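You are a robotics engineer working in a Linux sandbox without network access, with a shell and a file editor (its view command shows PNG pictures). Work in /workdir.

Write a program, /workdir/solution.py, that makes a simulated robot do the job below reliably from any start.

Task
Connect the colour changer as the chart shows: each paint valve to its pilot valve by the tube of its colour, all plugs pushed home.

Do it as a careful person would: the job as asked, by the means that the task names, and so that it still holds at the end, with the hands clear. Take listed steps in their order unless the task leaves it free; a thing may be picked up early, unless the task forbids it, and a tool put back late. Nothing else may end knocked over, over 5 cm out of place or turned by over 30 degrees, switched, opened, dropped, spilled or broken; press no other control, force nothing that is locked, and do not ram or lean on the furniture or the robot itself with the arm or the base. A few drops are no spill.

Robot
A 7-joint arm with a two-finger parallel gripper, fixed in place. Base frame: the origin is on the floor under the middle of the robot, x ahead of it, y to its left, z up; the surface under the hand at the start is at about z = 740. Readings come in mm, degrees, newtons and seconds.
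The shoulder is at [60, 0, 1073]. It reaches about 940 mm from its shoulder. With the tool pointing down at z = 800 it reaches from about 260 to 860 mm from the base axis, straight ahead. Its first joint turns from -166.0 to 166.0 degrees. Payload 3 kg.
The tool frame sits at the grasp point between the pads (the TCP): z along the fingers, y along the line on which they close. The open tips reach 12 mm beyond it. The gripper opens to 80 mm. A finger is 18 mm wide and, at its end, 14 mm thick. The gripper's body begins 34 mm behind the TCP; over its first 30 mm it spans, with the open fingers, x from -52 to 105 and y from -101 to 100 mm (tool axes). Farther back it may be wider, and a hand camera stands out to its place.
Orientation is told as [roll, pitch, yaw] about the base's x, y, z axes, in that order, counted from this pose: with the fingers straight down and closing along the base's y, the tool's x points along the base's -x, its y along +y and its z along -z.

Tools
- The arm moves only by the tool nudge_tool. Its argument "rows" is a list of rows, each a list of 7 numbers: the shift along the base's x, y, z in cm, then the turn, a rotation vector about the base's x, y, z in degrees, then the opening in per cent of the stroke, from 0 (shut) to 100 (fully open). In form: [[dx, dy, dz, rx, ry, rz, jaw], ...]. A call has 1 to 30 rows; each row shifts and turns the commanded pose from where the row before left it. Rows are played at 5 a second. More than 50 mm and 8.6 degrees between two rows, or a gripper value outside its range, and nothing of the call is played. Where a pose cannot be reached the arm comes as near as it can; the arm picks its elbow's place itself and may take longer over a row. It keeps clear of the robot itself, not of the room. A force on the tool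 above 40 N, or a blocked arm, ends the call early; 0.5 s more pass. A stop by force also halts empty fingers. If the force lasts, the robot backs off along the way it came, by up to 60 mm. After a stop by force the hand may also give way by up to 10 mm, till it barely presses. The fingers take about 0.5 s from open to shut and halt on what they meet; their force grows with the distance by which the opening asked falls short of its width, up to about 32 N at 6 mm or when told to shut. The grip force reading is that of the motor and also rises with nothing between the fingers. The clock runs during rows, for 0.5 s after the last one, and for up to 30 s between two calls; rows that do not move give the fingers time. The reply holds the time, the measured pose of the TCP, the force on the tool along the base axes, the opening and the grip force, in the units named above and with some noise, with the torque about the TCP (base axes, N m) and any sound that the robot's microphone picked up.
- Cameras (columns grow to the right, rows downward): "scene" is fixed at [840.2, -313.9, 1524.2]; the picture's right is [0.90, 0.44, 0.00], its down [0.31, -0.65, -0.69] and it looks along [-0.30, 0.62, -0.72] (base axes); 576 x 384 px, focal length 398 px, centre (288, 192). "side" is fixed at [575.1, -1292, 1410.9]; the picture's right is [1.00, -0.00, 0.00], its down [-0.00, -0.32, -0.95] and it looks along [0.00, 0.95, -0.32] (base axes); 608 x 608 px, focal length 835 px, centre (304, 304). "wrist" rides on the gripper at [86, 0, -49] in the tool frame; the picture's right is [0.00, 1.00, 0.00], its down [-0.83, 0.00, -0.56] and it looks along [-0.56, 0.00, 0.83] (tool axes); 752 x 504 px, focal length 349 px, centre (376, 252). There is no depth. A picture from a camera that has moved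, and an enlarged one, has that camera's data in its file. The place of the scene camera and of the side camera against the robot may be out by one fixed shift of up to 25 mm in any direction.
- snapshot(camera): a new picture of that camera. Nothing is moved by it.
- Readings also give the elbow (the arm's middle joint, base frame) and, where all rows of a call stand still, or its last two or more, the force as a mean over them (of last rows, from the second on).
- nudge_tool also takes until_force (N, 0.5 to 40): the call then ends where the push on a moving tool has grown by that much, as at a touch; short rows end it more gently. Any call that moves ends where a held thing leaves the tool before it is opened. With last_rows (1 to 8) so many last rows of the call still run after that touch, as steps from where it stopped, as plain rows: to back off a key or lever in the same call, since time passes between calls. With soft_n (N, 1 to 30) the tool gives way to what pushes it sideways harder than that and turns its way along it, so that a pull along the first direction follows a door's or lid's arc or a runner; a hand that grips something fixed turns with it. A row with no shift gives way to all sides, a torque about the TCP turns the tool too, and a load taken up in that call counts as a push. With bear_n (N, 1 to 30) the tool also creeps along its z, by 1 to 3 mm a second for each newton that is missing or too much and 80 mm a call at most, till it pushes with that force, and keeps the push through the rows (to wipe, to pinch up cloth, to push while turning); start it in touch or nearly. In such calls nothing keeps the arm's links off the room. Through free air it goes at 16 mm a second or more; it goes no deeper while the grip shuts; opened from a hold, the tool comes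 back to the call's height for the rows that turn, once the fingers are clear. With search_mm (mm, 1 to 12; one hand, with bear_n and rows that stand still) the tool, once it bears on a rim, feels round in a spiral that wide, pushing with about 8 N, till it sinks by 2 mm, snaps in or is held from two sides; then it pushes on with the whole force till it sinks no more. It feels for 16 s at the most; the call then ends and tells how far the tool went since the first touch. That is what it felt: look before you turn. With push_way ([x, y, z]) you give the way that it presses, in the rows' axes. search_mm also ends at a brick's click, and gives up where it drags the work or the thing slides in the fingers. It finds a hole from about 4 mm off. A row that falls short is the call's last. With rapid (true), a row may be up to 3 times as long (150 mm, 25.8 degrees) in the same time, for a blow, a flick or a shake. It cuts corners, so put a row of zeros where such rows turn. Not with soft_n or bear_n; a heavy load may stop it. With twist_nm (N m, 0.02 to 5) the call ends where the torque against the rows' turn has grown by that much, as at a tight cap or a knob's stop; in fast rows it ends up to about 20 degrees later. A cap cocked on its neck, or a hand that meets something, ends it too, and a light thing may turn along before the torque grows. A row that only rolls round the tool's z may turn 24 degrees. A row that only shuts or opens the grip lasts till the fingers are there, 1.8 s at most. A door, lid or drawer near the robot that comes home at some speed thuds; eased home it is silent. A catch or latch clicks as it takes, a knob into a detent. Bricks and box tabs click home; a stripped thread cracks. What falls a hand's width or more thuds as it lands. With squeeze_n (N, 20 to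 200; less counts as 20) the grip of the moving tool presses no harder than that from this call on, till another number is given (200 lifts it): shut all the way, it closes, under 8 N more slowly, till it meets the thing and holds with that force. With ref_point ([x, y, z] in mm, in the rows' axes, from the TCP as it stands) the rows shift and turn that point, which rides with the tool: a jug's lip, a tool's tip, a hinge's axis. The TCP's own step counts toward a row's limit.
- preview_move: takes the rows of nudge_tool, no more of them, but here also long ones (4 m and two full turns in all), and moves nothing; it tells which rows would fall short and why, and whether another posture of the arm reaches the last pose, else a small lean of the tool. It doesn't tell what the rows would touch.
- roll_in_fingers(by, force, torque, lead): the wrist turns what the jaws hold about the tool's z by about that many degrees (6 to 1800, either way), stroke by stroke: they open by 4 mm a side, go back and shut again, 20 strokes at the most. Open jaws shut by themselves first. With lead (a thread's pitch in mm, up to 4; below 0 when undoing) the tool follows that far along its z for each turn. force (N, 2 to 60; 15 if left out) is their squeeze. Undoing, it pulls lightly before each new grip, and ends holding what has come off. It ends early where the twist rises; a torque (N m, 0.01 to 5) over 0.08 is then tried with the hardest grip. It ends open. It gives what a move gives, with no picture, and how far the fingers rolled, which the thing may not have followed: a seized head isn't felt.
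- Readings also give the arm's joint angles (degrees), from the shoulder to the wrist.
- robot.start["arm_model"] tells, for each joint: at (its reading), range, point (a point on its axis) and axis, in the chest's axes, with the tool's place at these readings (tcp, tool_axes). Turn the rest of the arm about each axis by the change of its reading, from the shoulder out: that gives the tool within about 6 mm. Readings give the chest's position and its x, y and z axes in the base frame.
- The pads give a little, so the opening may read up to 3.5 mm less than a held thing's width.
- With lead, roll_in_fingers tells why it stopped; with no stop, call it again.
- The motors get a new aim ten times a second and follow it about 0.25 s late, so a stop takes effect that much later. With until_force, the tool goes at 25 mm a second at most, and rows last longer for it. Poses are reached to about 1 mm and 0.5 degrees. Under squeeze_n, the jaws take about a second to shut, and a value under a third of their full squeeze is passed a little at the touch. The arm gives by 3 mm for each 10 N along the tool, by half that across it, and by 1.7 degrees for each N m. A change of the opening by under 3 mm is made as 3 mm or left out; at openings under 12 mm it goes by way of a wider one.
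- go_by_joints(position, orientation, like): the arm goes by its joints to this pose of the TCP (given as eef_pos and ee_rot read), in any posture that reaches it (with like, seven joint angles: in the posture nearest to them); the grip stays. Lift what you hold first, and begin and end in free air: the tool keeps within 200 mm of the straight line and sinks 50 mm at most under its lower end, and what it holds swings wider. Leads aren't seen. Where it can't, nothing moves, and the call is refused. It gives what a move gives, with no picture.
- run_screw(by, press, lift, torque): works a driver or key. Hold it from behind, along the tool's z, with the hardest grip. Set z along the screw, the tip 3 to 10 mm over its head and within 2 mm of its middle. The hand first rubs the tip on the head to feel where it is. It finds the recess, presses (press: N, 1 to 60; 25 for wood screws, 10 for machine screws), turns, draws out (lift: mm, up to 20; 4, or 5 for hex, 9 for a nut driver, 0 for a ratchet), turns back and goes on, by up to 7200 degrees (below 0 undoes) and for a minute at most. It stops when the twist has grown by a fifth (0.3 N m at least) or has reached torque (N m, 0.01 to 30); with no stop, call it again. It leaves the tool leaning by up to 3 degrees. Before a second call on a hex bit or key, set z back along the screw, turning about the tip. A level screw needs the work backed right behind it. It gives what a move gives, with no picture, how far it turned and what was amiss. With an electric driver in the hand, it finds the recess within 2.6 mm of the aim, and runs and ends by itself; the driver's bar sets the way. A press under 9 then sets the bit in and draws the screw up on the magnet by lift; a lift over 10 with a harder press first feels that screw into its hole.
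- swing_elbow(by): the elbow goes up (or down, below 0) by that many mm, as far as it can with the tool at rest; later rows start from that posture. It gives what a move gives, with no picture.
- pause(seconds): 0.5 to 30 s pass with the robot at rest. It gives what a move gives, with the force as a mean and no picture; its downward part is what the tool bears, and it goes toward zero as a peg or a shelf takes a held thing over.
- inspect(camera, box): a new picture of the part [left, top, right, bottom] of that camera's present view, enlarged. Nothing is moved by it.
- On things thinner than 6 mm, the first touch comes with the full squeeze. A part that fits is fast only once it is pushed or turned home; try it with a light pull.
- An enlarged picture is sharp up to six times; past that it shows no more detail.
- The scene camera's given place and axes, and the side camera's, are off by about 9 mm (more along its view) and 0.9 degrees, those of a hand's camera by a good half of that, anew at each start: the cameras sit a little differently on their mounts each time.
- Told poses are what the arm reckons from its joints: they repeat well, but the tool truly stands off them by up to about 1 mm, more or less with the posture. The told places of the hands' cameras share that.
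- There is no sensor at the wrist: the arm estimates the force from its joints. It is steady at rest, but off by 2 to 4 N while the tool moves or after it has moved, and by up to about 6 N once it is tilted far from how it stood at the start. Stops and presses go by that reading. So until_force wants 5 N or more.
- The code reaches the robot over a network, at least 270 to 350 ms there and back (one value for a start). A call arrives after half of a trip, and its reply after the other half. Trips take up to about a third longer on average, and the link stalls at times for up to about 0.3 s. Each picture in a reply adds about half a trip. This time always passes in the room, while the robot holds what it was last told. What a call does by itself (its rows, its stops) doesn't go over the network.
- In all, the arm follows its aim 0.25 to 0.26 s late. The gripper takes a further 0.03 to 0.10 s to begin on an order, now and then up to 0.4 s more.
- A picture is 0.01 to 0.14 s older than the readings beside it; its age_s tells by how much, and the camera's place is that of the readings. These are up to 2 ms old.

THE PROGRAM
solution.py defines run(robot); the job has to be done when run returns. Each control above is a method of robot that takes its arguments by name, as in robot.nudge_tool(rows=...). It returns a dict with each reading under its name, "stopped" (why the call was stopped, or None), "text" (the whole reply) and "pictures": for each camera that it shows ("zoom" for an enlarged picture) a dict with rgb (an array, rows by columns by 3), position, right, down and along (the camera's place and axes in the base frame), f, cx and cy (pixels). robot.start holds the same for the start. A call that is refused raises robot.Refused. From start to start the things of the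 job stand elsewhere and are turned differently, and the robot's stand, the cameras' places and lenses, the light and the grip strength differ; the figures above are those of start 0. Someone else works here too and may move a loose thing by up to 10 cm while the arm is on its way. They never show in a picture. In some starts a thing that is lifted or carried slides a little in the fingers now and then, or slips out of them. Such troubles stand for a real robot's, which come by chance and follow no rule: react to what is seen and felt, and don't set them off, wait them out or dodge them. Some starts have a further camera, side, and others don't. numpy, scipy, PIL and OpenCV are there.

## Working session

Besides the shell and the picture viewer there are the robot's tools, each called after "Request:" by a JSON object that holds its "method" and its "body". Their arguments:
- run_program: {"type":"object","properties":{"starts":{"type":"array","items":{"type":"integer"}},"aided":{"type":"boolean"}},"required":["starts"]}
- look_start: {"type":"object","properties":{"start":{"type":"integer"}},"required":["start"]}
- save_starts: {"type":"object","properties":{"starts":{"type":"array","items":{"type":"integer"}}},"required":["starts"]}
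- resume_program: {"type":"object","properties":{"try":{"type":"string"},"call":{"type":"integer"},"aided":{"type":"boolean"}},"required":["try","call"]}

Start 0 reads:
clock: 0.0
eef_pos: [197.6, 495.8, 1070.0]
ee_rot: [0.1, 0.0, 0.1]
wrist_force: [0.0, 0.0, 0.0]
wrist_torque: [0.0, 0.0, 0.0]
grip_width: 79.9
grip_force: 0.0
joint angles: [73.4, -5.5, 1.0, 125.2, 0.1, 60.3, 74.3]
elbow: [72.7, 50.3, 1395.0]
chest position: [-0.0, 0.0, 1073.1]
chest axes: [[1.0, 0.0004, 0.0], [-0.0004, 1.0, 0.0], [0.0, 0.0, 1.0]]
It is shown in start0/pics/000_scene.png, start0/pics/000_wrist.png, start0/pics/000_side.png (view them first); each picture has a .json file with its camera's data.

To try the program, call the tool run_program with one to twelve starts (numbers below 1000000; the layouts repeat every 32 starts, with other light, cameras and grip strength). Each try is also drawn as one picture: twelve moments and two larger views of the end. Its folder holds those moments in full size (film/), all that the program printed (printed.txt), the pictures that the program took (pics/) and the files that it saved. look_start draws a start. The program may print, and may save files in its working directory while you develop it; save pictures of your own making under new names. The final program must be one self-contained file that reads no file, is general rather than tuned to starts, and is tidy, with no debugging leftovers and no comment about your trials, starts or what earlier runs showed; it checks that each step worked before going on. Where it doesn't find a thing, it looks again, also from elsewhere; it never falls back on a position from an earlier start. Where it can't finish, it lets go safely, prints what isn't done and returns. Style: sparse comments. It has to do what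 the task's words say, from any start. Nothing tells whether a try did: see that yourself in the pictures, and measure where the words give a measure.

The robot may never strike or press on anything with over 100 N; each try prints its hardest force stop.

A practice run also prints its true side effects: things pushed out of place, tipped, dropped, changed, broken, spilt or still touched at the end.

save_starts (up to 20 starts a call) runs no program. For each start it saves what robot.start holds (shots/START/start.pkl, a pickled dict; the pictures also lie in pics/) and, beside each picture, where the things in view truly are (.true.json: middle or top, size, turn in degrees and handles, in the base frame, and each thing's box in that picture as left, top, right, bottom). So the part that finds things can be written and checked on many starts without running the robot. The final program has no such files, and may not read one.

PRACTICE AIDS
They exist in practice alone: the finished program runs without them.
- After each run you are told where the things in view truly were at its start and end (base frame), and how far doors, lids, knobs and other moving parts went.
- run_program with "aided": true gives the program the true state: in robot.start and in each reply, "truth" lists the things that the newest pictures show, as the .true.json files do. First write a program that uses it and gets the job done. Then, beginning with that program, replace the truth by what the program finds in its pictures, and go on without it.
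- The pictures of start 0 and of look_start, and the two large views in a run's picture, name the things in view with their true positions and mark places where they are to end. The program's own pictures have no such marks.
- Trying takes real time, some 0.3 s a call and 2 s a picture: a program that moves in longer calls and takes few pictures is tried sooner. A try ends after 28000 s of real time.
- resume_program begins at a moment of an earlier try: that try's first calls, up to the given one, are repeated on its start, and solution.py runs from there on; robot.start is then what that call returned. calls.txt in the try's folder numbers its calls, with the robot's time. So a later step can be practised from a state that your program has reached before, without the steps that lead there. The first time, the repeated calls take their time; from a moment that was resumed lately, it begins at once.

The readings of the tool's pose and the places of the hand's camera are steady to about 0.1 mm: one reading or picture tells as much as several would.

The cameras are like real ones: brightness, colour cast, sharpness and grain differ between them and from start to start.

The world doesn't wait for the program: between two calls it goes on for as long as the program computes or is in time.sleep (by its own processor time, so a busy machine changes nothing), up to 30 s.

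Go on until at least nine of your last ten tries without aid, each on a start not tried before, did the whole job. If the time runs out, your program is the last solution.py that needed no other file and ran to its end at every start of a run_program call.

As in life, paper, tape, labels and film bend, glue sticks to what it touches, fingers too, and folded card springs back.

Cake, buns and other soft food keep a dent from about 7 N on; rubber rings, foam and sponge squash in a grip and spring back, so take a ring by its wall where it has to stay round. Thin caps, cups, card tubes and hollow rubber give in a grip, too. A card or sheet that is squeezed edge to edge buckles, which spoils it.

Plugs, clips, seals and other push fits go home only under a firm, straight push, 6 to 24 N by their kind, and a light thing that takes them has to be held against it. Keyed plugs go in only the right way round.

```bash
cd /workdir; ls -laR . | head -50; cat start0/pics/*.json
```

```text
.:
total 16
drwxr-xr-x  4 agent agent 4096 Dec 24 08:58 .
drwxr-xr-x 22 root  root  4096 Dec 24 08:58 ..
drwxr-xr-x  2 agent agent 4096 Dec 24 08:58 pics
drwxr-xr-x  3 agent agent 4096 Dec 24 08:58 start0

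./pics:
total 8
drwxr-xr-x 2 agent agent 4096 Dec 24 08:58 .
drwxr-xr-x 4 agent agent 4096 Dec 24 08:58 ..

./start0:
total 12
drwxr-xr-x 3 agent agent 4096 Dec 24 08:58 .
drwxr-xr-x 4 agent agent 4096 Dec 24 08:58 ..
drwxr-xr-x 2 agent agent 4096 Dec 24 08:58 pics

./start0/pics:
total 1352
drwxr-xr-x 2 agent agent   4096 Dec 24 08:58 .
drwxr-xr-x 3 agent agent   4096 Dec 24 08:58 ..
-rw-r--r-- 1 agent agent    196 Jan  1  1970 000_scene.json
-rw-r--r-- 1 agent agent 340410 Jan  1  1970 000_scene.png
-rw-r--r-- 1 agent agent    195 Jan  1  1970 000_side.json
-rw-r--r-- 1 agent agent 502445 Jan  1  1970 000_side.png
-rw-r--r-- 1 agent agent    191 Jan  1  1970 000_wrist.json
-rw-r--r-- 1 agent agent 515069 Jan  1  1970 000_wrist.png
{"position": [840.2, -313.9, 1524.2], "right": [0.8998, 0.4363, 0.0], "down": [0.3143, -0.6481, -0.6937], "along": [-0.3027, 0.6242, -0.7203], "f": 397.6, "cx": 288.0, "cy": 192.0, "age_s": 0.037}{"position": [575.1, -1292.0, 1410.9], "right": [1.0, -0.0042, 0.0], "down": [-0.0013, -0.3161, -0.9487], "along": [0.0039, 0.9487, -0.3161], "f": 835.2, "cx": 304.0, "cy": 304.0, "age_s": 0.021}{"position": [111.5, 495.1, 1118.6], "right": [-0.0008, 1.0, 0.0008], "down": [0.827, 0.0001, 0.5623], "along": [0.5623, 0.0011, -0.827], "f": 348.8, "cx": 376.0, "cy": 252.0, "age_s": 0.042}
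```

View /workdir/start0/pics/000_scene.png

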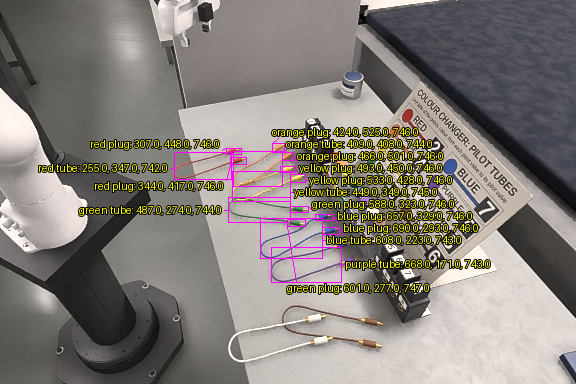

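View /workdir/start0/pics/000_wrist.png

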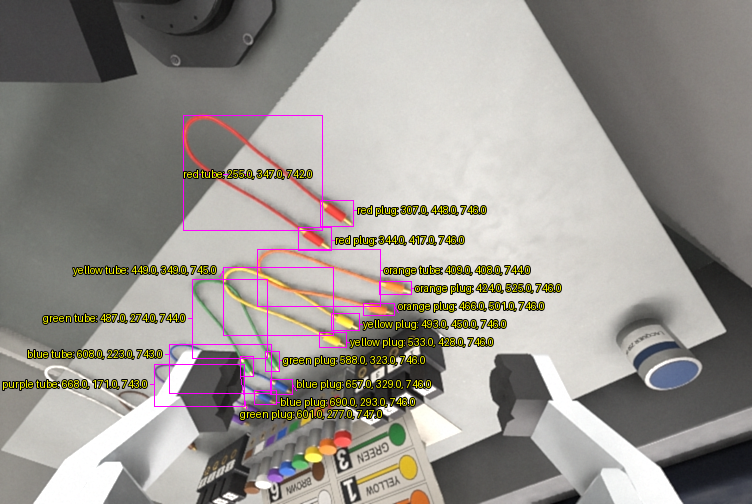

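View /workdir/start0/pics/000_side.png

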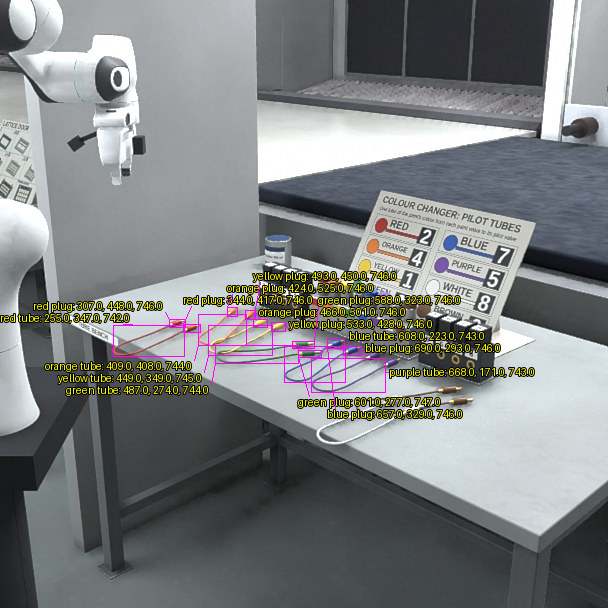

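Request:
{"method": "save_starts", "body": {"starts": [0,1,2,3,4,5,6,7,8,9,10,11,12,13,14,15,16,17,18,19]}}

```text
shots/0: start.pkl, pics/000_scene.true.json, pics/000_wrist.true.json, pics/000_side.true.json
shots/1: start.pkl, pics/000_scene.true.json, pics/000_wrist.true.json, pics/000_side.true.json
shots/2: start.pkl, pics/000_scene.true.json, pics/000_wrist.true.json, pics/000_side.true.json
shots/3: start.pkl, pics/000_scene.true.json, pics/000_wrist.true.json, pics/000_side.true.json
shots/4: start.pkl, pics/000_scene.true.json, pics/000_wrist.true.json, pics/000_side.true.json
shots/5: start.pkl, pics/000_scene.true.json, pics/000_wrist.true.json, pics/000_side.true.json
shots/6: start.pkl, pics/000_scene.true.json, pics/000_wrist.true.json, pics/000_side.true.json
shots/7: start.pkl, pics/000_scene.true.json, pics/000_wrist.true.json, pics/000_side.true.json
shots/8: start.pkl, pics/000_scene.true.json, pics/000_wrist.true.json, pics/000_side.true.json
shots/9: start.pkl, pics/000_scene.true.json, pics/000_wrist.true.json, pics/000_side.true.json
shots/10: start.pkl, pics/000_scene.true.json, pics/000_wrist.true.json, pics/000_side.true.json
shots/11: start.pkl, pics/000_scene.true.json, pics/000_wrist.true.json, pics/000_side.true.json
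shots/12: start.pkl, pics/000_scene.true.json, pics/000_wrist.true.json, pics/000_side.true.json
shots/13: start.pkl, pics/000_scene.true.json, pics/000_wrist.true.json, pics/000_side.true.json
shots/14: start.pkl, pics/000_scene.true.json, pics/000_wrist.true.json, pics/000_side.true.json
shots/15: start.pkl, pics/000_scene.true.json, pics/000_wrist.true.json, pics/000_side.true.json
shots/16: start.pkl, pics/000_scene.true.json, pics/000_wrist.true.json, pics/000_side.true.json
shots/17: start.pkl, pics/000_scene.true.json, pics/000_wrist.true.json, pics/000_side.true.json
shots/18: start.pkl, pics/000_scene.true.json, pics/000_wrist.true.json, pics/000_side.true.json
shots/19: start.pkl, pics/000_scene.true.json, pics/000_wrist.true.json, pics/000_side.true.json
```

```bash
cd /workdir; nproc; free -g; python3 -c "import cv2,numpy,scipy,PIL,sys;print(cv2.__version__,numpy.__version__,scipy.__version__,PIL.__version__,sys.version)"; pip list 2>/dev/null; fc-list | head
```

```text
2
               total        used        free      shared  buff/cache   available
Mem:               3           0           3           0           0           3
Swap:              0           0           0
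4.12.0 2.3.5 1.16.1 12.3.0 3.13.15 (main, Aug  5 2026, 12:25:43) [GCC 15.3.0]bash: fc-list: command not found
```

Request:
{"method": "save_starts", "body": {"starts": [20,21,22,23,24,25,26,27,28,29,30,31]}}

```text
shots/20: start.pkl, pics/000_scene.true.json, pics/000_wrist.true.json, pics/000_side.true.json
shots/21: start.pkl, pics/000_scene.true.json, pics/000_wrist.true.json, pics/000_side.true.json
shots/22: start.pkl, pics/000_scene.true.json, pics/000_wrist.true.json, pics/000_side.true.json
shots/23: start.pkl, pics/000_scene.true.json, pics/000_wrist.true.json, pics/000_side.true.json
shots/24: start.pkl, pics/000_scene.true.json, pics/000_wrist.true.json, pics/000_side.true.json
shots/25: start.pkl, pics/000_scene.true.json, pics/000_wrist.true.json, pics/000_side.true.json
shots/26: start.pkl, pics/000_scene.true.json, pics/000_wrist.true.json, pics/000_side.true.json
shots/27: start.pkl, pics/000_scene.true.json, pics/000_wrist.true.json, pics/000_side.true.json
shots/28: start.pkl, pics/000_scene.true.json, pics/000_wrist.true.json, pics/000_side.true.json
shots/29: start.pkl, pics/000_scene.true.json, pics/000_wrist.true.json, pics/000_side.true.json
shots/30: start.pkl, pics/000_scene.true.json, pics/000_wrist.true.json, pics/000_side.true.json
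shots/31: start.pkl, pics/000_scene.true.json, pics/000_wrist.true.json, pics/000_side.true.json
```

```bash
cd /workdir; python3 -c "
import json,pickle
import numpy as np
from PIL import Image
for s in range(32):
    d=pickle.load(open(f'shots/{s}/start.pkl','rb'))
    names=set()
    for c in d['pictures']:
        for t in json.load(open(f'shots/{s}/pics/000_{c}.true.json'))['things']: names.add(t['name'])
    print(s,d['eef_pos'],d['ee_rot'],d['chest position'],list(d['pictures']),[round(v['f']) for v in d['pictures'].values()],d['pictures']['wrist']['rgb'].shape,d['joint angles'],sorted(n for n in names if 'tube' not in n and 'plug' not in n))
for k in range(2):
  for cam in ['scene','wrist']:
    ims=[Image.open(f'shots/{s}/pics/000_{cam}.png').resize((500,334)) for s in range(16*k,16*k+16)]
    M=Image.new('RGB',(2000,1336))
    for i,im in enumerate(ims): M.paste(im,((i%4)*500,(i//4)*334))
    M.save(f'pics/m_{cam}{k}.png')
"; python3 -c "
import pkgutil;print([m.name for m in pkgutil.iter_modules() if 'site-packages' in str(m.module_finder)])"
```

```text
0 [197.6, 495.8, 1070.0] [0.1, 0.0, 0.1] [-0.0, 0.0, 1073.1] ['scene', 'wrist', 'side'] [398, 349, 835] (504, 752, 3) [73.4, -5.5, 1.0, 125.2, 0.1, 60.3, 74.3] []
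1 [444.9, 205.6, 1040.6] [0.0, 0.0, 0.0] [-0.0, 0.1, 1073.3] ['scene', 'wrist', 'side'] [528, 349, 568] (504, 752, 3) [27.5, -17.1, 0.5, 141.9, 0.2, 55.1, 28.0] []
2 [438.8, 131.1, 1048.4] [0.0, -0.1, 0.0] [-0.1, -0.0, 1073.1] ['scene', 'wrist', 'side'] [460, 349, 570] (504, 752, 3) [17.0, -24.3, 2.1, 147.2, 1.0, 56.9, 18.3] []
3 [94.0, 400.2, 1028.6] [0.0, 0.0, 0.0] [0.0, -0.0, 1073.3] ['scene', 'wrist', 'side'] [392, 349, 610] (504, 752, 3) [73.7, -22.9, 11.2, 148.8, 5.4, 53.9, 80.9] []
4 [327.7, 385.4, 1077.1] [0.0, 0.0, 0.0] [-0.1, -0.2, 1073.1] ['scene', 'wrist', 'side'] [528, 349, 835] (504, 752, 3) [54.9, -13.6, 0.3, 132.8, 0.1, 60.8, 55.1] []
5 [386.7, 271.5, 1074.6] [0.1, -0.1, 0.0] [-0.1, -0.0, 1072.8] ['scene', 'wrist', 'side'] [439, 349, 835] (504, 752, 3) [38.9, -21.5, 0.7, 140.7, 0.3, 60.6, 39.4] []
6 [80.1, 421.7, 1090.9] [0.2, -0.1, 0.3] [0.1, -0.2, 1073.0] ['scene', 'wrist', 'side'] [528, 349, 835] (504, 752, 3) [72.0, -23.6, 14.0, 139.5, 6.2, 63.4, 81.9] []
7 [465.3, 16.2, 1058.8] [0.0, 0.0, 0.0] [-0.0, 0.1, 1073.0] ['scene', 'wrist', 'side'] [528, 349, 652] (504, 752, 3) [1.8, -24.0, 0.5, 145.4, 0.2, 58.6, 2.1] []
8 [430.2, 105.3, 1058.3] [0.0, 0.0, 0.0] [-0.3, 0.0, 1073.0] ['scene', 'wrist', 'side'] [434, 349, 520] (504, 752, 3) [14.6, -28.0, 1.3, 148.7, 0.7, 59.3, 15.4] []
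9 [395.5, 111.1, 1112.9] [0.0, -0.1, 0.0] [0.1, 0.2, 1073.0] ['scene', 'wrist', 'side'] [528, 349, 584] (504, 752, 3) [16.9, -36.9, 1.3, 147.1, 0.8, 69.7, 17.6] []
10 [367.3, 146.5, 1105.7] [0.0, 0.1, 0.0] [0.1, -0.1, 1072.9] ['scene', 'wrist', 'side'] [441, 349, 835] (504, 752, 3) [23.4, -39.3, 1.8, 149.7, 1.3, 69.6, 24.4] []
11 [56.2, 394.5, 1066.0] [0.0, 0.0, 0.0] [-0.1, -0.1, 1072.9] ['scene', 'wrist', 'side'] [405, 349, 835] (504, 752, 3) [66.8, -28.7, 22.2, 146.2, 11.9, 61.3, 80.6] []
12 [408.7, 221.7, 1099.8] [0.0, 0.0, 0.0] [-0.0, -0.1, 1072.9] ['scene', 'wrist', 'side'] [426, 349, 835] (504, 752, 3) [32.0, -24.8, 0.4, 139.8, 0.2, 65.0, 32.3] []
13 [484.1, -29.9, 1030.1] [0.0, 0.0, 0.0] [0.1, -0.0, 1073.0] ['scene', 'wrist', 'side'] [528, 349, 677] (504, 752, 3) [-2.6, -18.3, -1.4, 144.7, -0.6, 53.6, -3.6] []
14 [54.0, 468.6, 1051.8] [0.0, 0.0, 0.0] [0.1, 0.1, 1073.2] ['scene', 'wrist', 'side'] [493, 349, 835] (504, 752, 3) [59.9, -14.1, 29.6, 135.2, 8.2, 57.4, 84.4] []
15 [408.8, 161.8, 1110.9] [0.0, 0.0, 0.0] [0.1, -0.0, 1072.8] ['scene', 'wrist', 'side'] [499, 349, 835] (504, 752, 3) [22.3, -30.7, 2.3, 142.9, 1.3, 67.8, 23.8] []
16 [351.3, 190.6, 1109.0] [0.0, 0.0, 0.0] [0.1, 0.2, 1073.0] ['scene', 'wrist', 'side'] [528, 349, 659] (504, 752, 3) [31.7, -37.8, 1.3, 148.3, 0.8, 69.5, 32.4] []
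17 [449.8, 127.5, 1065.8] [0.0, 0.1, -0.1] [0.0, 0.1, 1073.0] ['scene', 'wrist', 'side'] [507, 349, 835] (504, 752, 3) [15.7, -23.6, 2.2, 143.9, 1.1, 59.7, 17.3] []
18 [143.7, 393.4, 1077.7] [0.0, 0.0, 0.0] [0.2, 0.0, 1073.0] ['scene', 'wrist', 'side'] [407, 349, 835] (504, 752, 3) [76.4, -25.8, 1.5, 144.0, 0.8, 61.9, 77.3] []
19 [367.9, 315.9, 1065.8] [0.2, 0.0, -0.1] [-0.0, 0.1, 1073.1] ['scene', 'wrist', 'side'] [430, 349, 567] (504, 752, 3) [44.1, -18.0, 1.5, 138.9, 0.7, 58.9, 45.3] []
20 [453.7, 261.7, 1135.7] [0.0, 0.0, 0.0] [-0.0, 0.0, 1073.0] ['scene', 'wrist', 'side'] [528, 349, 685] (504, 752, 3) [31.4, -15.3, 2.0, 125.8, 0.6, 69.6, 33.2] []
21 [345.6, 340.6, 1064.3] [0.0, 0.0, 0.0] [-0.2, -0.1, 1073.1] ['scene', 'wrist', 'side'] [493, 349, 615] (504, 752, 3) [50.9, -17.3, -0.9, 138.4, -0.3, 58.9, 50.3] []
22 [209.0, 449.7, 1110.8] [0.0, 0.0, 0.0] [0.0, -0.2, 1073.0] ['scene', 'wrist', 'side'] [370, 349, 835] (504, 752, 3) [71.1, -14.4, 0.5, 128.5, 0.1, 65.9, 71.5] []
23 [152.5, 469.2, 1100.3] [0.0, 0.0, 0.1] [-0.1, 0.0, 1073.1] ['scene', 'wrist', 'side'] [404, 349, 595] (504, 752, 3) [78.6, -13.2, 0.2, 128.9, 0.1, 64.3, 78.7] []
24 [407.4, 226.0, 1087.7] [0.0, 0.0, 0.1] [-0.1, -0.1, 1072.9] ['scene', 'wrist', 'side'] [528, 349, 601] (504, 752, 3) [32.6, -24.0, 0.4, 141.0, 0.2, 63.1, 32.8] []
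25 [392.5, 121.0, 1030.4] [0.0, -0.1, 0.0] [0.1, -0.0, 1073.2] ['scene', 'wrist', 'side'] [446, 349, 510] (504, 752, 3) [27.0, -32.4, -7.0, 156.3, -4.6, 56.0, 23.6] []
26 [392.4, 119.7, 1027.7] [0.0, 0.0, 0.1] [0.1, -0.0, 1073.1] ['scene', 'wrist', 'side'] [405, 349, 655] (504, 752, 3) [26.8, -32.2, -7.0, 156.5, -4.6, 55.6, 23.4] []
27 [181.6, 326.1, 1105.9] [0.0, 0.0, 0.0] [0.0, -0.1, 1072.9] ['scene', 'wrist', 'side'] [476, 349, 835] (504, 752, 3) [68.6, -37.7, 0.8, 148.7, 0.5, 69.0, 69.1] []
28 [212.8, 462.6, 1087.0] [0.1, 0.0, 0.0] [0.1, -0.1, 1072.8] ['scene', 'wrist', 'side'] [407, 349, 651] (504, 752, 3) [70.6, -11.0, 1.0, 128.6, 0.2, 62.3, 71.6] []
29 [371.7, 130.9, 1066.7] [0.0, 0.0, 0.0] [0.2, 0.1, 1072.9] ['scene', 'wrist', 'side'] [444, 349, 835] (504, 752, 3) [56.9, -44.2, -31.0, 153.8, -22.8, 67.7, 42.7] []
30 [104.1, 402.1, 1093.8] [0.0, 0.1, 0.0] [0.0, 0.3, 1072.8] ['scene', 'wrist', 'side'] [421, 349, 603] (504, 752, 3) [75.9, -26.3, 7.1, 141.8, 3.6, 64.4, 80.7] []
31 [445.5, -257.4, 1033.5] [0.0, 0.0, 0.0] [-0.2, 0.1, 1073.0] ['scene', 'wrist', 'side'] [528, 349, 804] (504, 752, 3) [19.7, -19.0, -51.4, 137.2, -17.7, 56.3, -20.1] []
['OpenGL', 'PIL', 'absl', 'etils', 'fsspec', 'glfw', 'importlib_resources', 'mujoco', 'numpy', 'scipy', 'typing_extensions', 'zipp']
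```

View /workdir/pics/m_scene0.png

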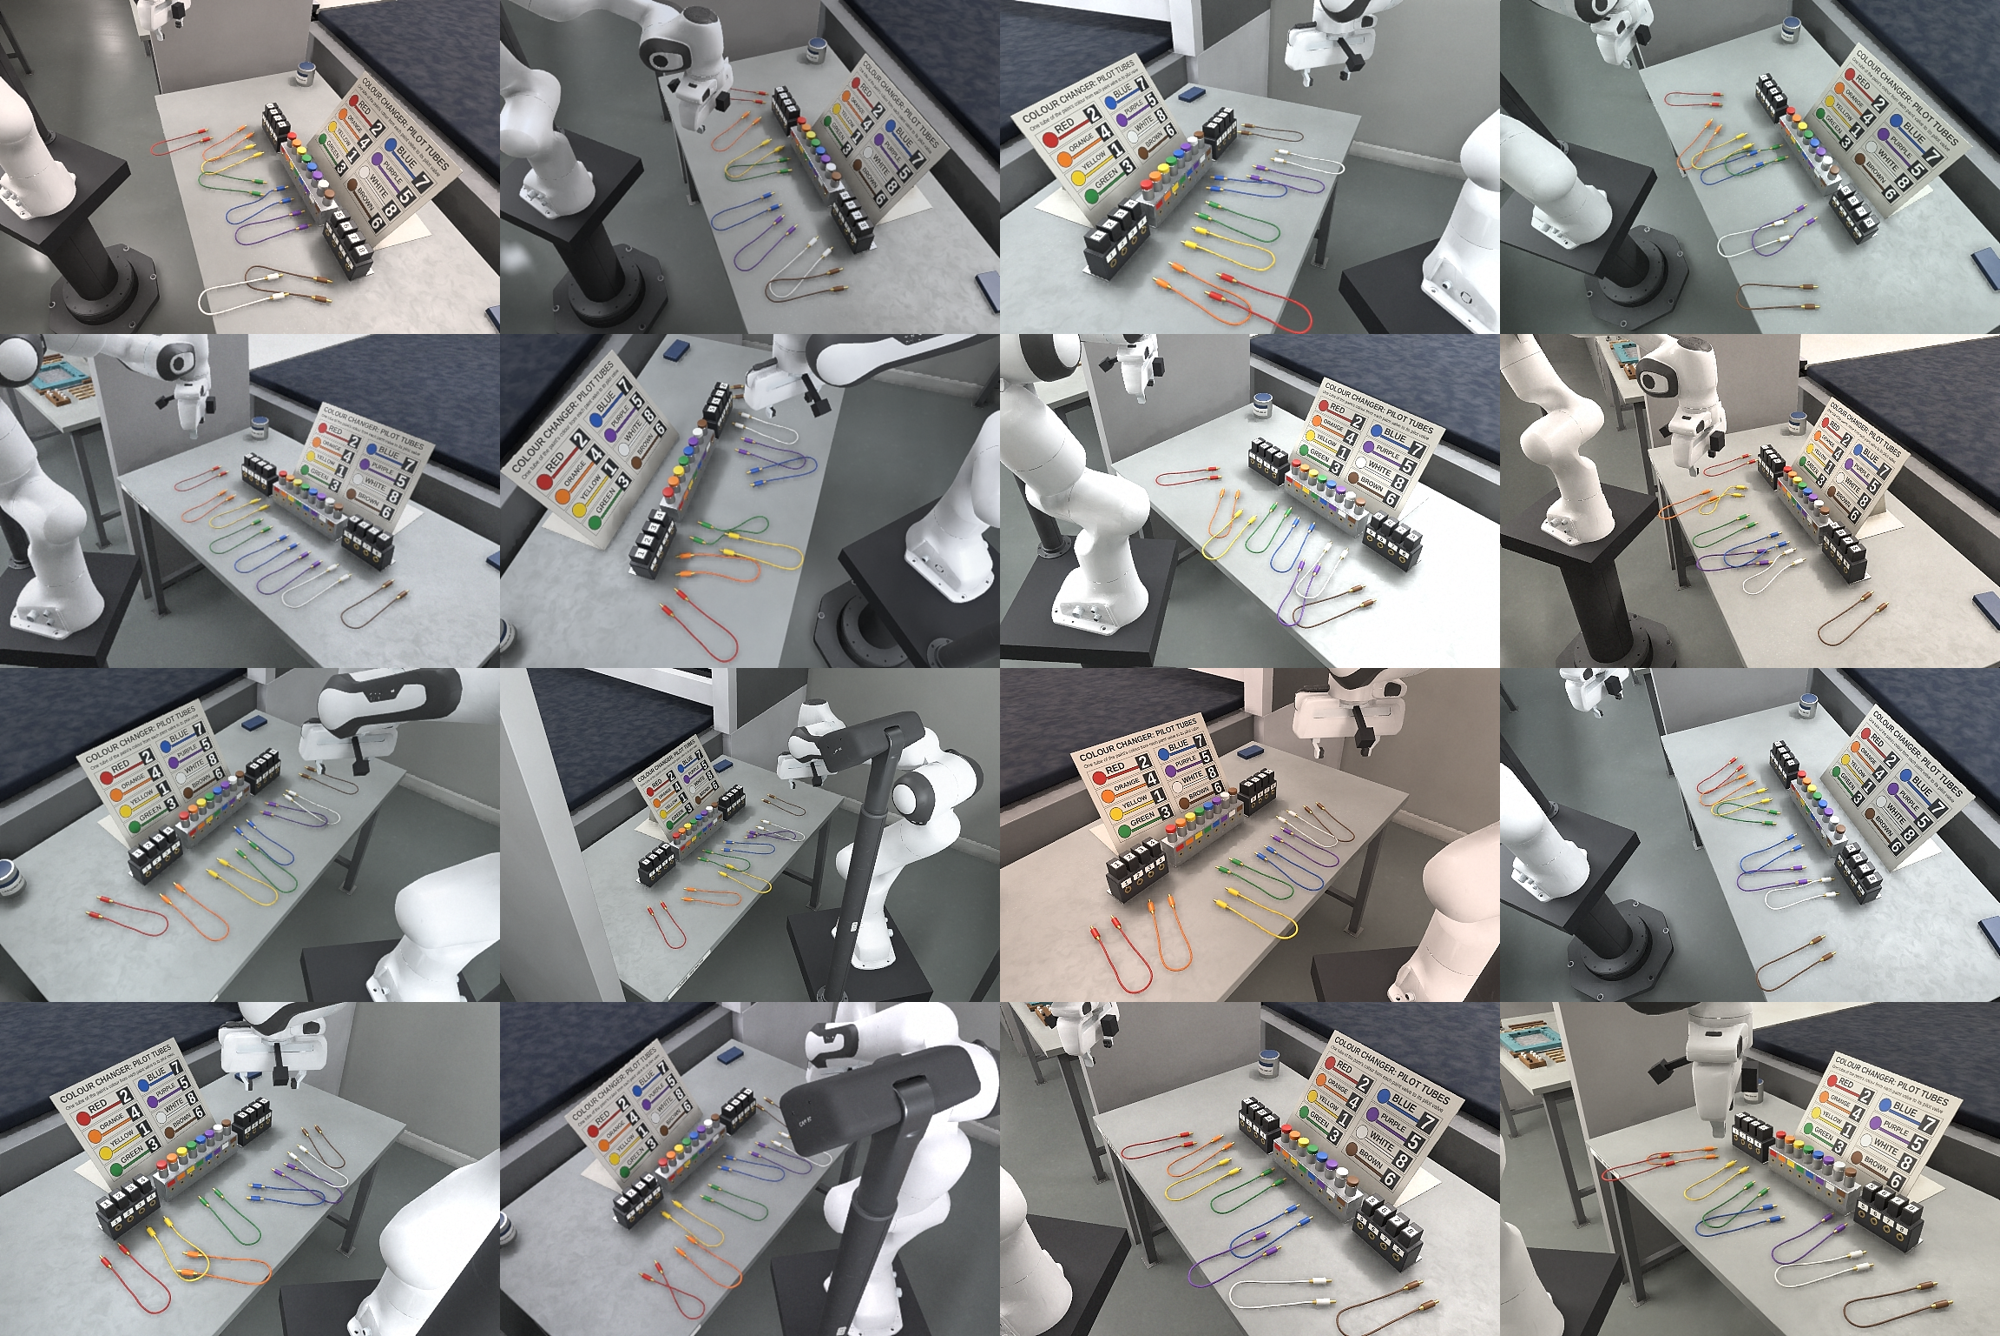

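View /workdir/pics/m_scene1.png

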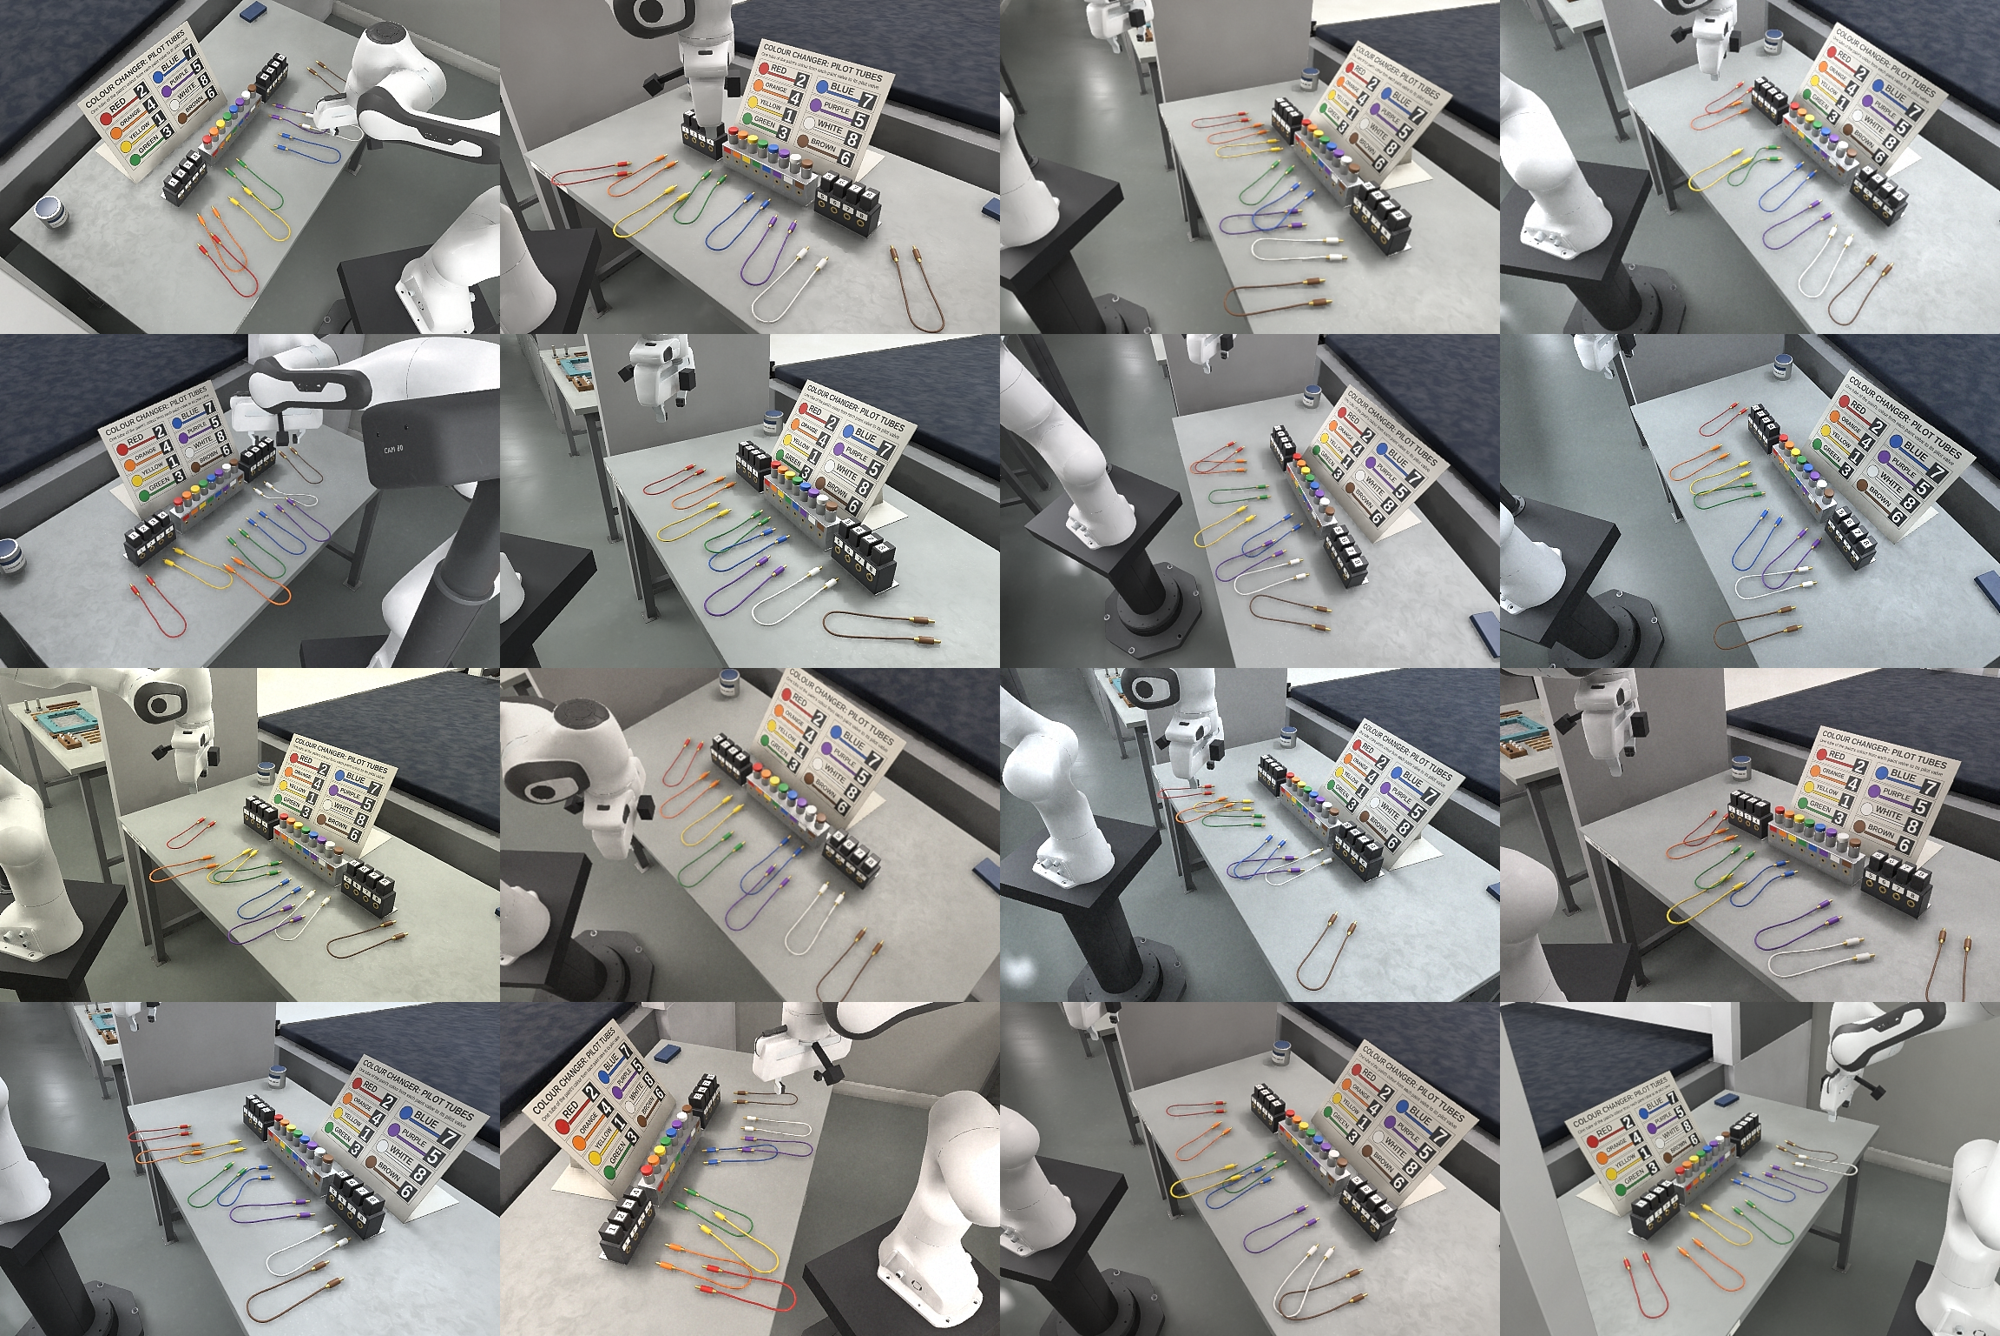

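View /workdir/pics/m_wrist0.png

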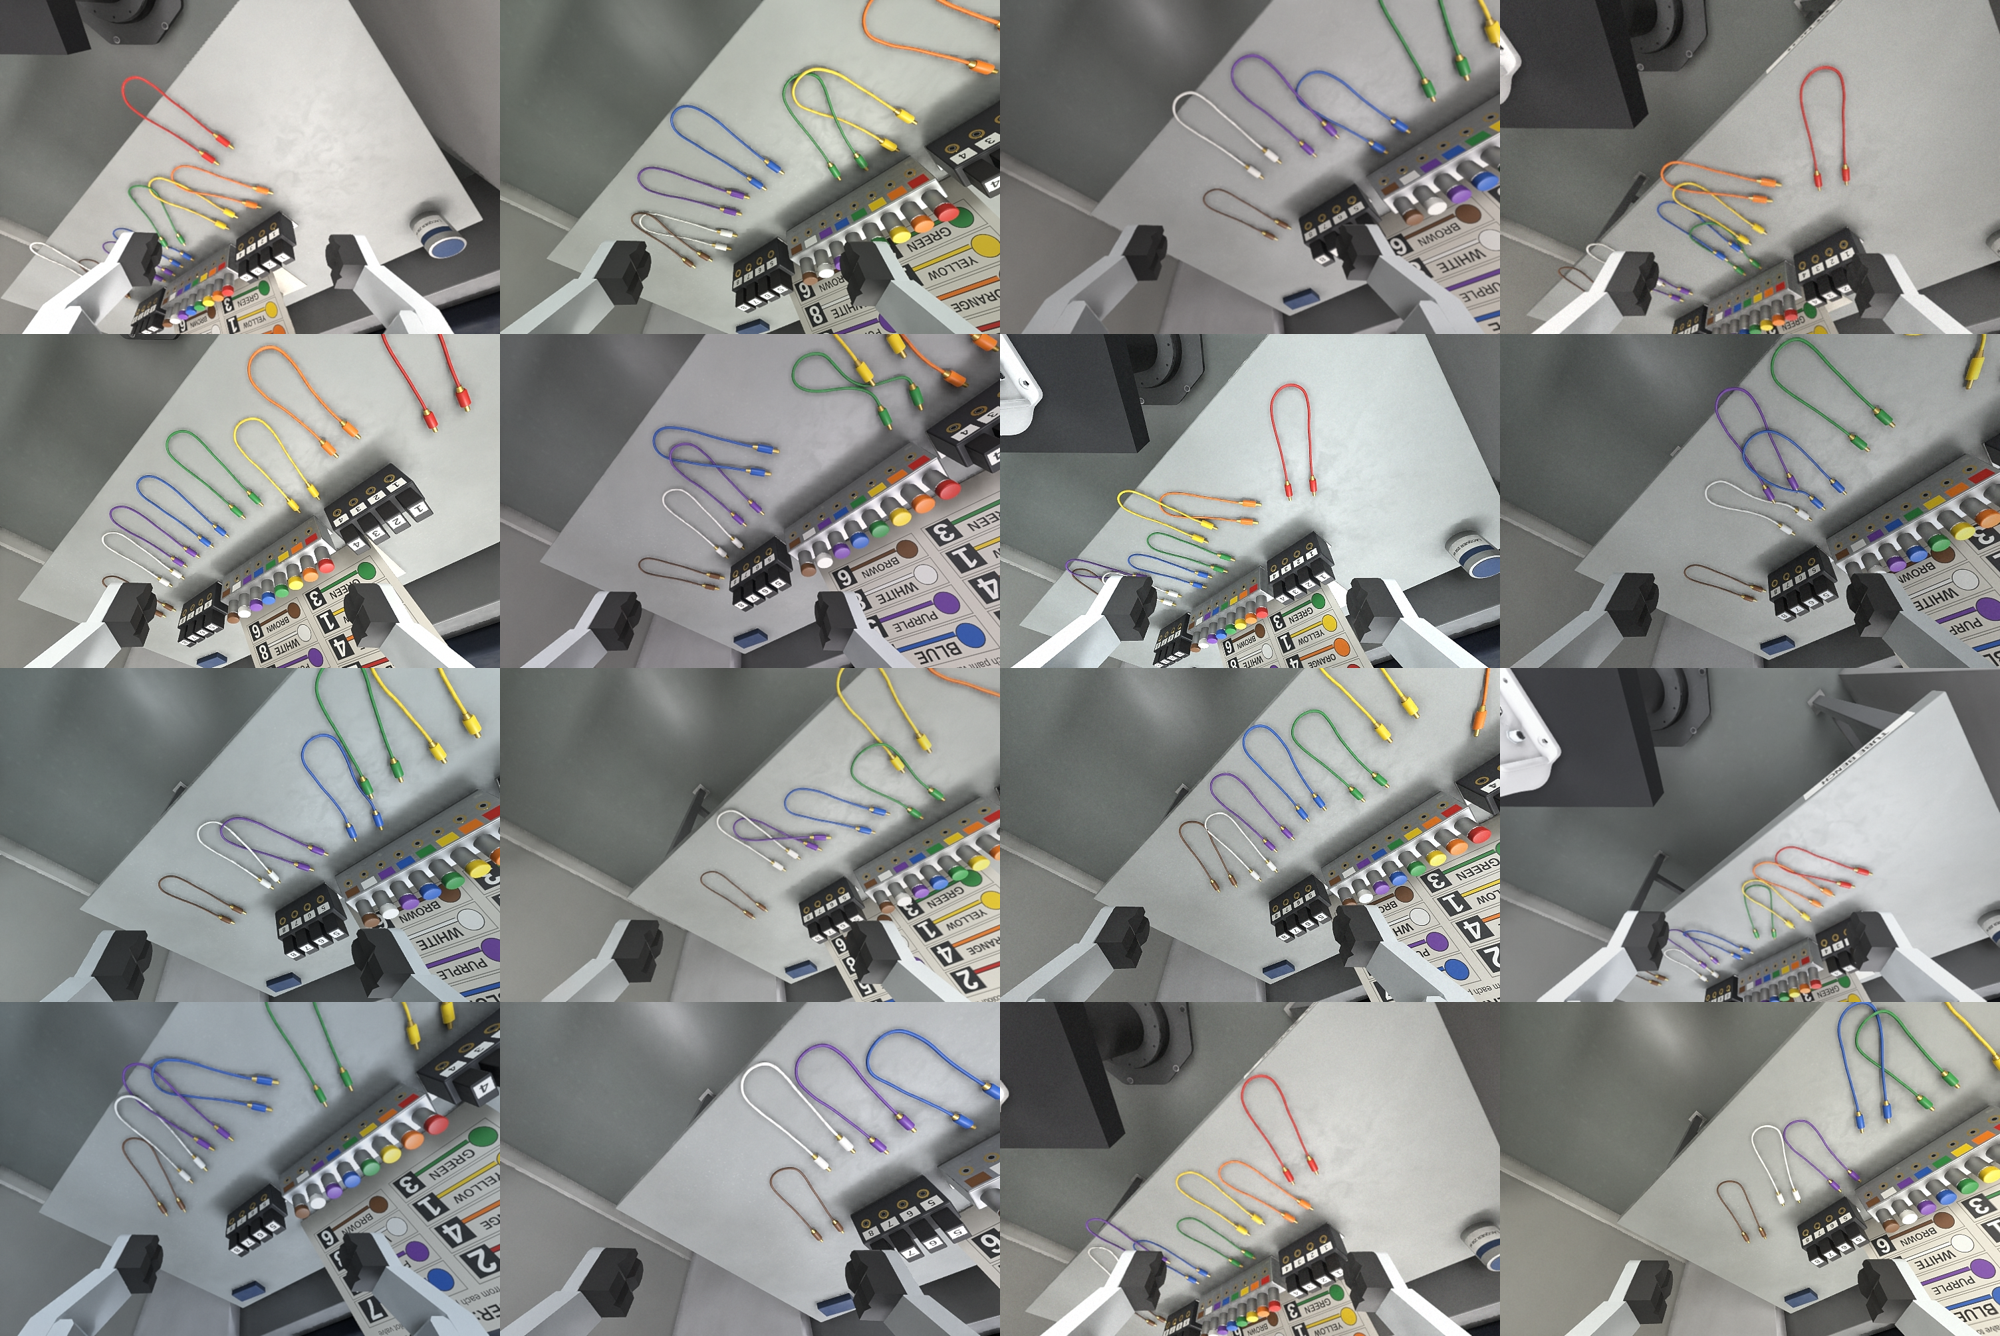

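```bash
mkdir -p /workdir/dev; cd /workdir; cat > dev/base.py <<'EOF'
import numpy as np, cv2, pickle, time
from scipy.spatial.transform import Rotation as Rot
R0 = np.diag([-1.0, 1.0, -1.0])
def rot_of(rpy):
    return Rot.from_euler('xyz', rpy, degrees=True).as_matrix() @ R0
def tool_rot(yaw, lean=0.0, roll=0.0):
    return Rot.from_euler('xyz', [roll, -lean, yaw], degrees=True).as_matrix() @ R0
class Arm:
    def __init__(s, robot):
        s.robot = robot; s.take(robot.start); s.jaw = s.width / 0.8
        s.cp, s.cR = s.p.copy(), s.R.copy()
    def take(s, r):
        s.last = r
        s.p = np.array(r['eef_pos'], float); s.R = rot_of(r['ee_rot']); s.width = r['grip_width']
        s.f = np.array(r['wrist_force'], float)
        return r
    def go(s, p=None, R=None, jaw=None, step=45.0, turn=8.0, hold=0, **kw):
        p = s.cp if p is None else np.array(p, float); R = s.cR if R is None else R
        if jaw is not None: s.jaw = jaw
        d = p - s.cp; w = Rot.from_matrix(R @ s.cR.T).as_rotvec(degrees=True)
        n = int(max(1, np.ceil(np.linalg.norm(d) / step), np.ceil(np.linalg.norm(w) / turn)))
        j = float(np.clip(s.jaw, 0, 100))
        rows = [[*(d / n / 10), *(w / n), j]] * n + [[0, 0, 0, 0, 0, 0, j]] * hold
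        rows = [[float(x) for x in r] for r in rows]
        for i in range(0, len(rows), 30):
            r = s.take(s.robot.nudge_tool(rows=rows[i:i + 30], **kw))
            if r['stopped']:
                s.cp, s.cR = s.p.copy(), s.R.copy()
                return r
        s.cp, s.cR = p.copy(), R.copy()
        return r
EOF
cat dev/base.py > solution.py; cat >> solution.py <<'EOF'
def run(robot):
    a = Arm(robot)
    print(robot.start.get('truth'))
    yaw = 52
    u = np.array([np.cos(np.radians(yaw)), np.sin(np.radians(yaw)), 0]); v = np.array([-u[1], u[0], 0])
    c = np.array([610, 420, 0.])
    for lat, back, z, lean in [(200,100,950,0),(0,100,950,0),(-200,100,950,0),(-200,70,850,0),(-80,70,850,0),(80,70,850,0),(200,70,850,0),(200,60,790,20),(80,60,790,20),(-80,60,790,20),(-200,60,790,20)]:
        r = a.go(c + lat * v - back * u + [0, 0, z], tool_rot(yaw, lean))
        print(r['text'], list(r['pictures']), a.cp)
        r = robot.snapshot(camera='wrist')
        print(r['text'], list(r))
    r = robot.inspect(camera='wrist', box=[276,250,476,384])
    print(r['text'], {k:{a:(b if a!='rgb' else b.shape) for a,b in v.items()} for k,v in r['pictures'].items()})
    print(r.get('truth'))
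EOF
```

```text
(no output)
```

Request:
{"method": "run_program", "body": {"starts": [0], "aided": true}}

```text
start 0: the program ran to its end; ended at 29 s after 23 calls; force stops 0; side effects: none; picture: runs/003_start0/film.png
truly, at the start (base frame, mm): red tube middle [255.0, 347.0, 742.0]; red plug middle [307.0, 448.0, 746.0], turned -39.0 degrees; red plug middle [344.0, 417.0, 746.0], turned -39.0 degrees; orange tube middle [409.0, 408.0, 744.0]; orange plug middle [424.0, 525.0, 746.0], turned -18.0 degrees; orange plug middle [466.0, 501.0, 746.0], turned -19.0 degrees; yellow tube middle [449.0, 349.0, 745.0]; yellow plug middle [493.0, 450.0, 746.0], turned -36.0 degrees; yellow plug middle [533.0, 428.0, 746.0], turned -35.0 degrees; green tube middle [487.0, 274.0, 744.0]; green plug middle [588.0, 323.0, 746.0], turned -74.0 degrees; green plug middle [601.0, 277.0, 747.0], turned -78.0 degrees; blue tube middle [608.0, 223.0, 743.0]; blue plug middle [657.0, 329.0, 746.0], turned -47.0 degrees; blue plug middle [690.0, 293.0, 746.0], turned -47.0 degrees; purple tube middle [668.0, 171.0, 743.0]
truly, at the end (base frame, mm): red tube middle [255.0, 347.0, 742.0]; red plug middle [307.0, 448.0, 746.0], turned -39.0 degrees; red plug middle [344.0, 417.0, 746.0], turned -39.0 degrees; orange tube middle [409.0, 408.0, 744.0]; orange plug middle [424.0, 525.0, 746.0], turned -18.0 degrees; orange plug middle [466.0, 501.0, 746.0], turned -19.0 degrees; yellow tube middle [449.0, 349.0, 745.0]; yellow plug middle [493.0, 450.0, 746.0], turned -36.0 degrees; yellow plug middle [533.0, 428.0, 746.0], turned -35.0 degrees; green tube middle [487.0, 274.0, 744.0]; green plug middle [588.0, 323.0, 746.0], turned -74.0 degrees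; green plug middle [601.0, 277.0, 747.0], turned -78.0 degrees; blue tube middle [608.0, 223.0, 743.0]; blue plug middle [657.0, 329.0, 746.0], turned -47.0 degrees; blue plug middle [690.0, 293.0, 746.0], turned -47.0 degrees; purple tube middle [668.0, 171.0, 743.0]
'rgb': (504, 752, 3)}}
[{'name': 'red tube', 'centre': [255.0, 347.0, 742.0], 'corners': [[329.0, 400.0, 746.0], [292.0, 430.0, 746.0], [196.0, 309.0, 739.0], [229.0, 283.0, 740.0]], 'top_z': 746.0}, {'name': 'red plug', 'centre': [307.0, 448.0, 746.0], 'size': [13.0, 13.0, 47.0], 'yaw': -39.0, 'tilt': 90, 'foot_top_z': [740.0, 753.0]}, {'name': 'red plug', 'centre': [344.0, 417.0, 746.0], 'size': [13.0, 13.0, 47.0], 'yaw': -39.0, 'tilt': 90, 'foot_top_z': [740.0, 753.0]}, {'name': 'orange tube', 'centre': [409.0, 408.0, 744.0], 'corners': [[458.0, 480.0, 746.0], [417.0, 503.0, 746.0], [369.0, 352.0, 742.0], [404.0, 336.0, 743.0]], 'top_z': 747.0}, {'name': 'orange plug', 'centre': [424.0, 525.0, 746.0], 'size': [13.0, 13.0, 47.0], 'yaw': -18.0, 'tilt': 90, 'foot_top_z': [740.0, 753.0]}, {'name': 'orange plug', 'centre': [466.0, 501.0, 746.0], 'size': [13.0, 13.0, 47.0], 'yaw': -19.0, 'tilt': 90, 'foot_top_z': [739.0, 754.0]}, {'name': 'yellow tube', 'centre': [449.0, 349.0, 745.0], 'corners': [[520.0, 410.0, 746.0], [479.0, 432.0, 746.0], [395.0, 304.0, 745.0], [426.0, 281.0, 744.0]], 'top_z': 747.0}, {'name': 'yellow plug', 'centre': [493.0, 450.0, 746.0], 'size': [13.0, 13.0, 47.0], 'yaw': -36.0, 'tilt': 90, 'foot_top_z': [739.0, 754.0]}, {'name': 'yellow plug', 'centre': [533.0, 428.0, 746.0], 'size': [13.0, 13.0, 47.0], 'yaw': -35.0, 'tilt': 90, 'foot_top_z': [739.0, 754.0]}, {'name': 'green tube', 'centre': [487.0, 274.0, 744.0], 'corners': [[566.0, 317.0, 746.0], [417.0, 278.0, 748.0], [428.0, 237.0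, 746.0], [579.0, 272.0, 746.0]], 'top_z': 748.0}, {'name': 'green plug', 'centre': [588.0, 323.0, 746.0], 'size': [13.0, 13.0, 47.0], 'yaw': -74.0, 'tilt': 90, 'foot_top_z': [740.0, 753.0]}, {'name': 'green plug', 'centre': [601.0, 277.0, 747.0], 'size': [13.0, 13.0, 47.0], 'yaw': -78.0, 'tilt': 90, 'foot_top_z': [740.0, 754.0]}, {'name': 'blue tube', 'centre': [608.0, 223.0, 743.0], 'corners': [[673.0, 278.0, 746.0], [641.0, 313.0, 746.0], [555.0, 176.0, 742.0], [582.0, 153.0, 742.0]], 'top_z': 746.0}, {'name': 'blue plug', 'centre': [657.0, 329.0, 746.0], 'size': [13.0, 13.0, 47.0], 'yaw': -47.0, 'tilt': 90, 'foot_top_z': [740.0, 753.0]}, {'name': 'blue plug', 'centre': [690.0, 293.0, 746.0], 'size': [13.0, 13.0, 47.0], 'yaw': -47.0, 'tilt': 90, 'foot_top_z': [740.0, 753.0]}, {'name': 'purple tube', 'centre': [668.0, 171.0, 743.0], 'corners': [[716.0, 249.0, 746.0], [606.0, 140.0, 742.0], [634.0, 109.0, 742.0], [749.0, 214.0, 746.0]], 'top_z': 746.0}]
```

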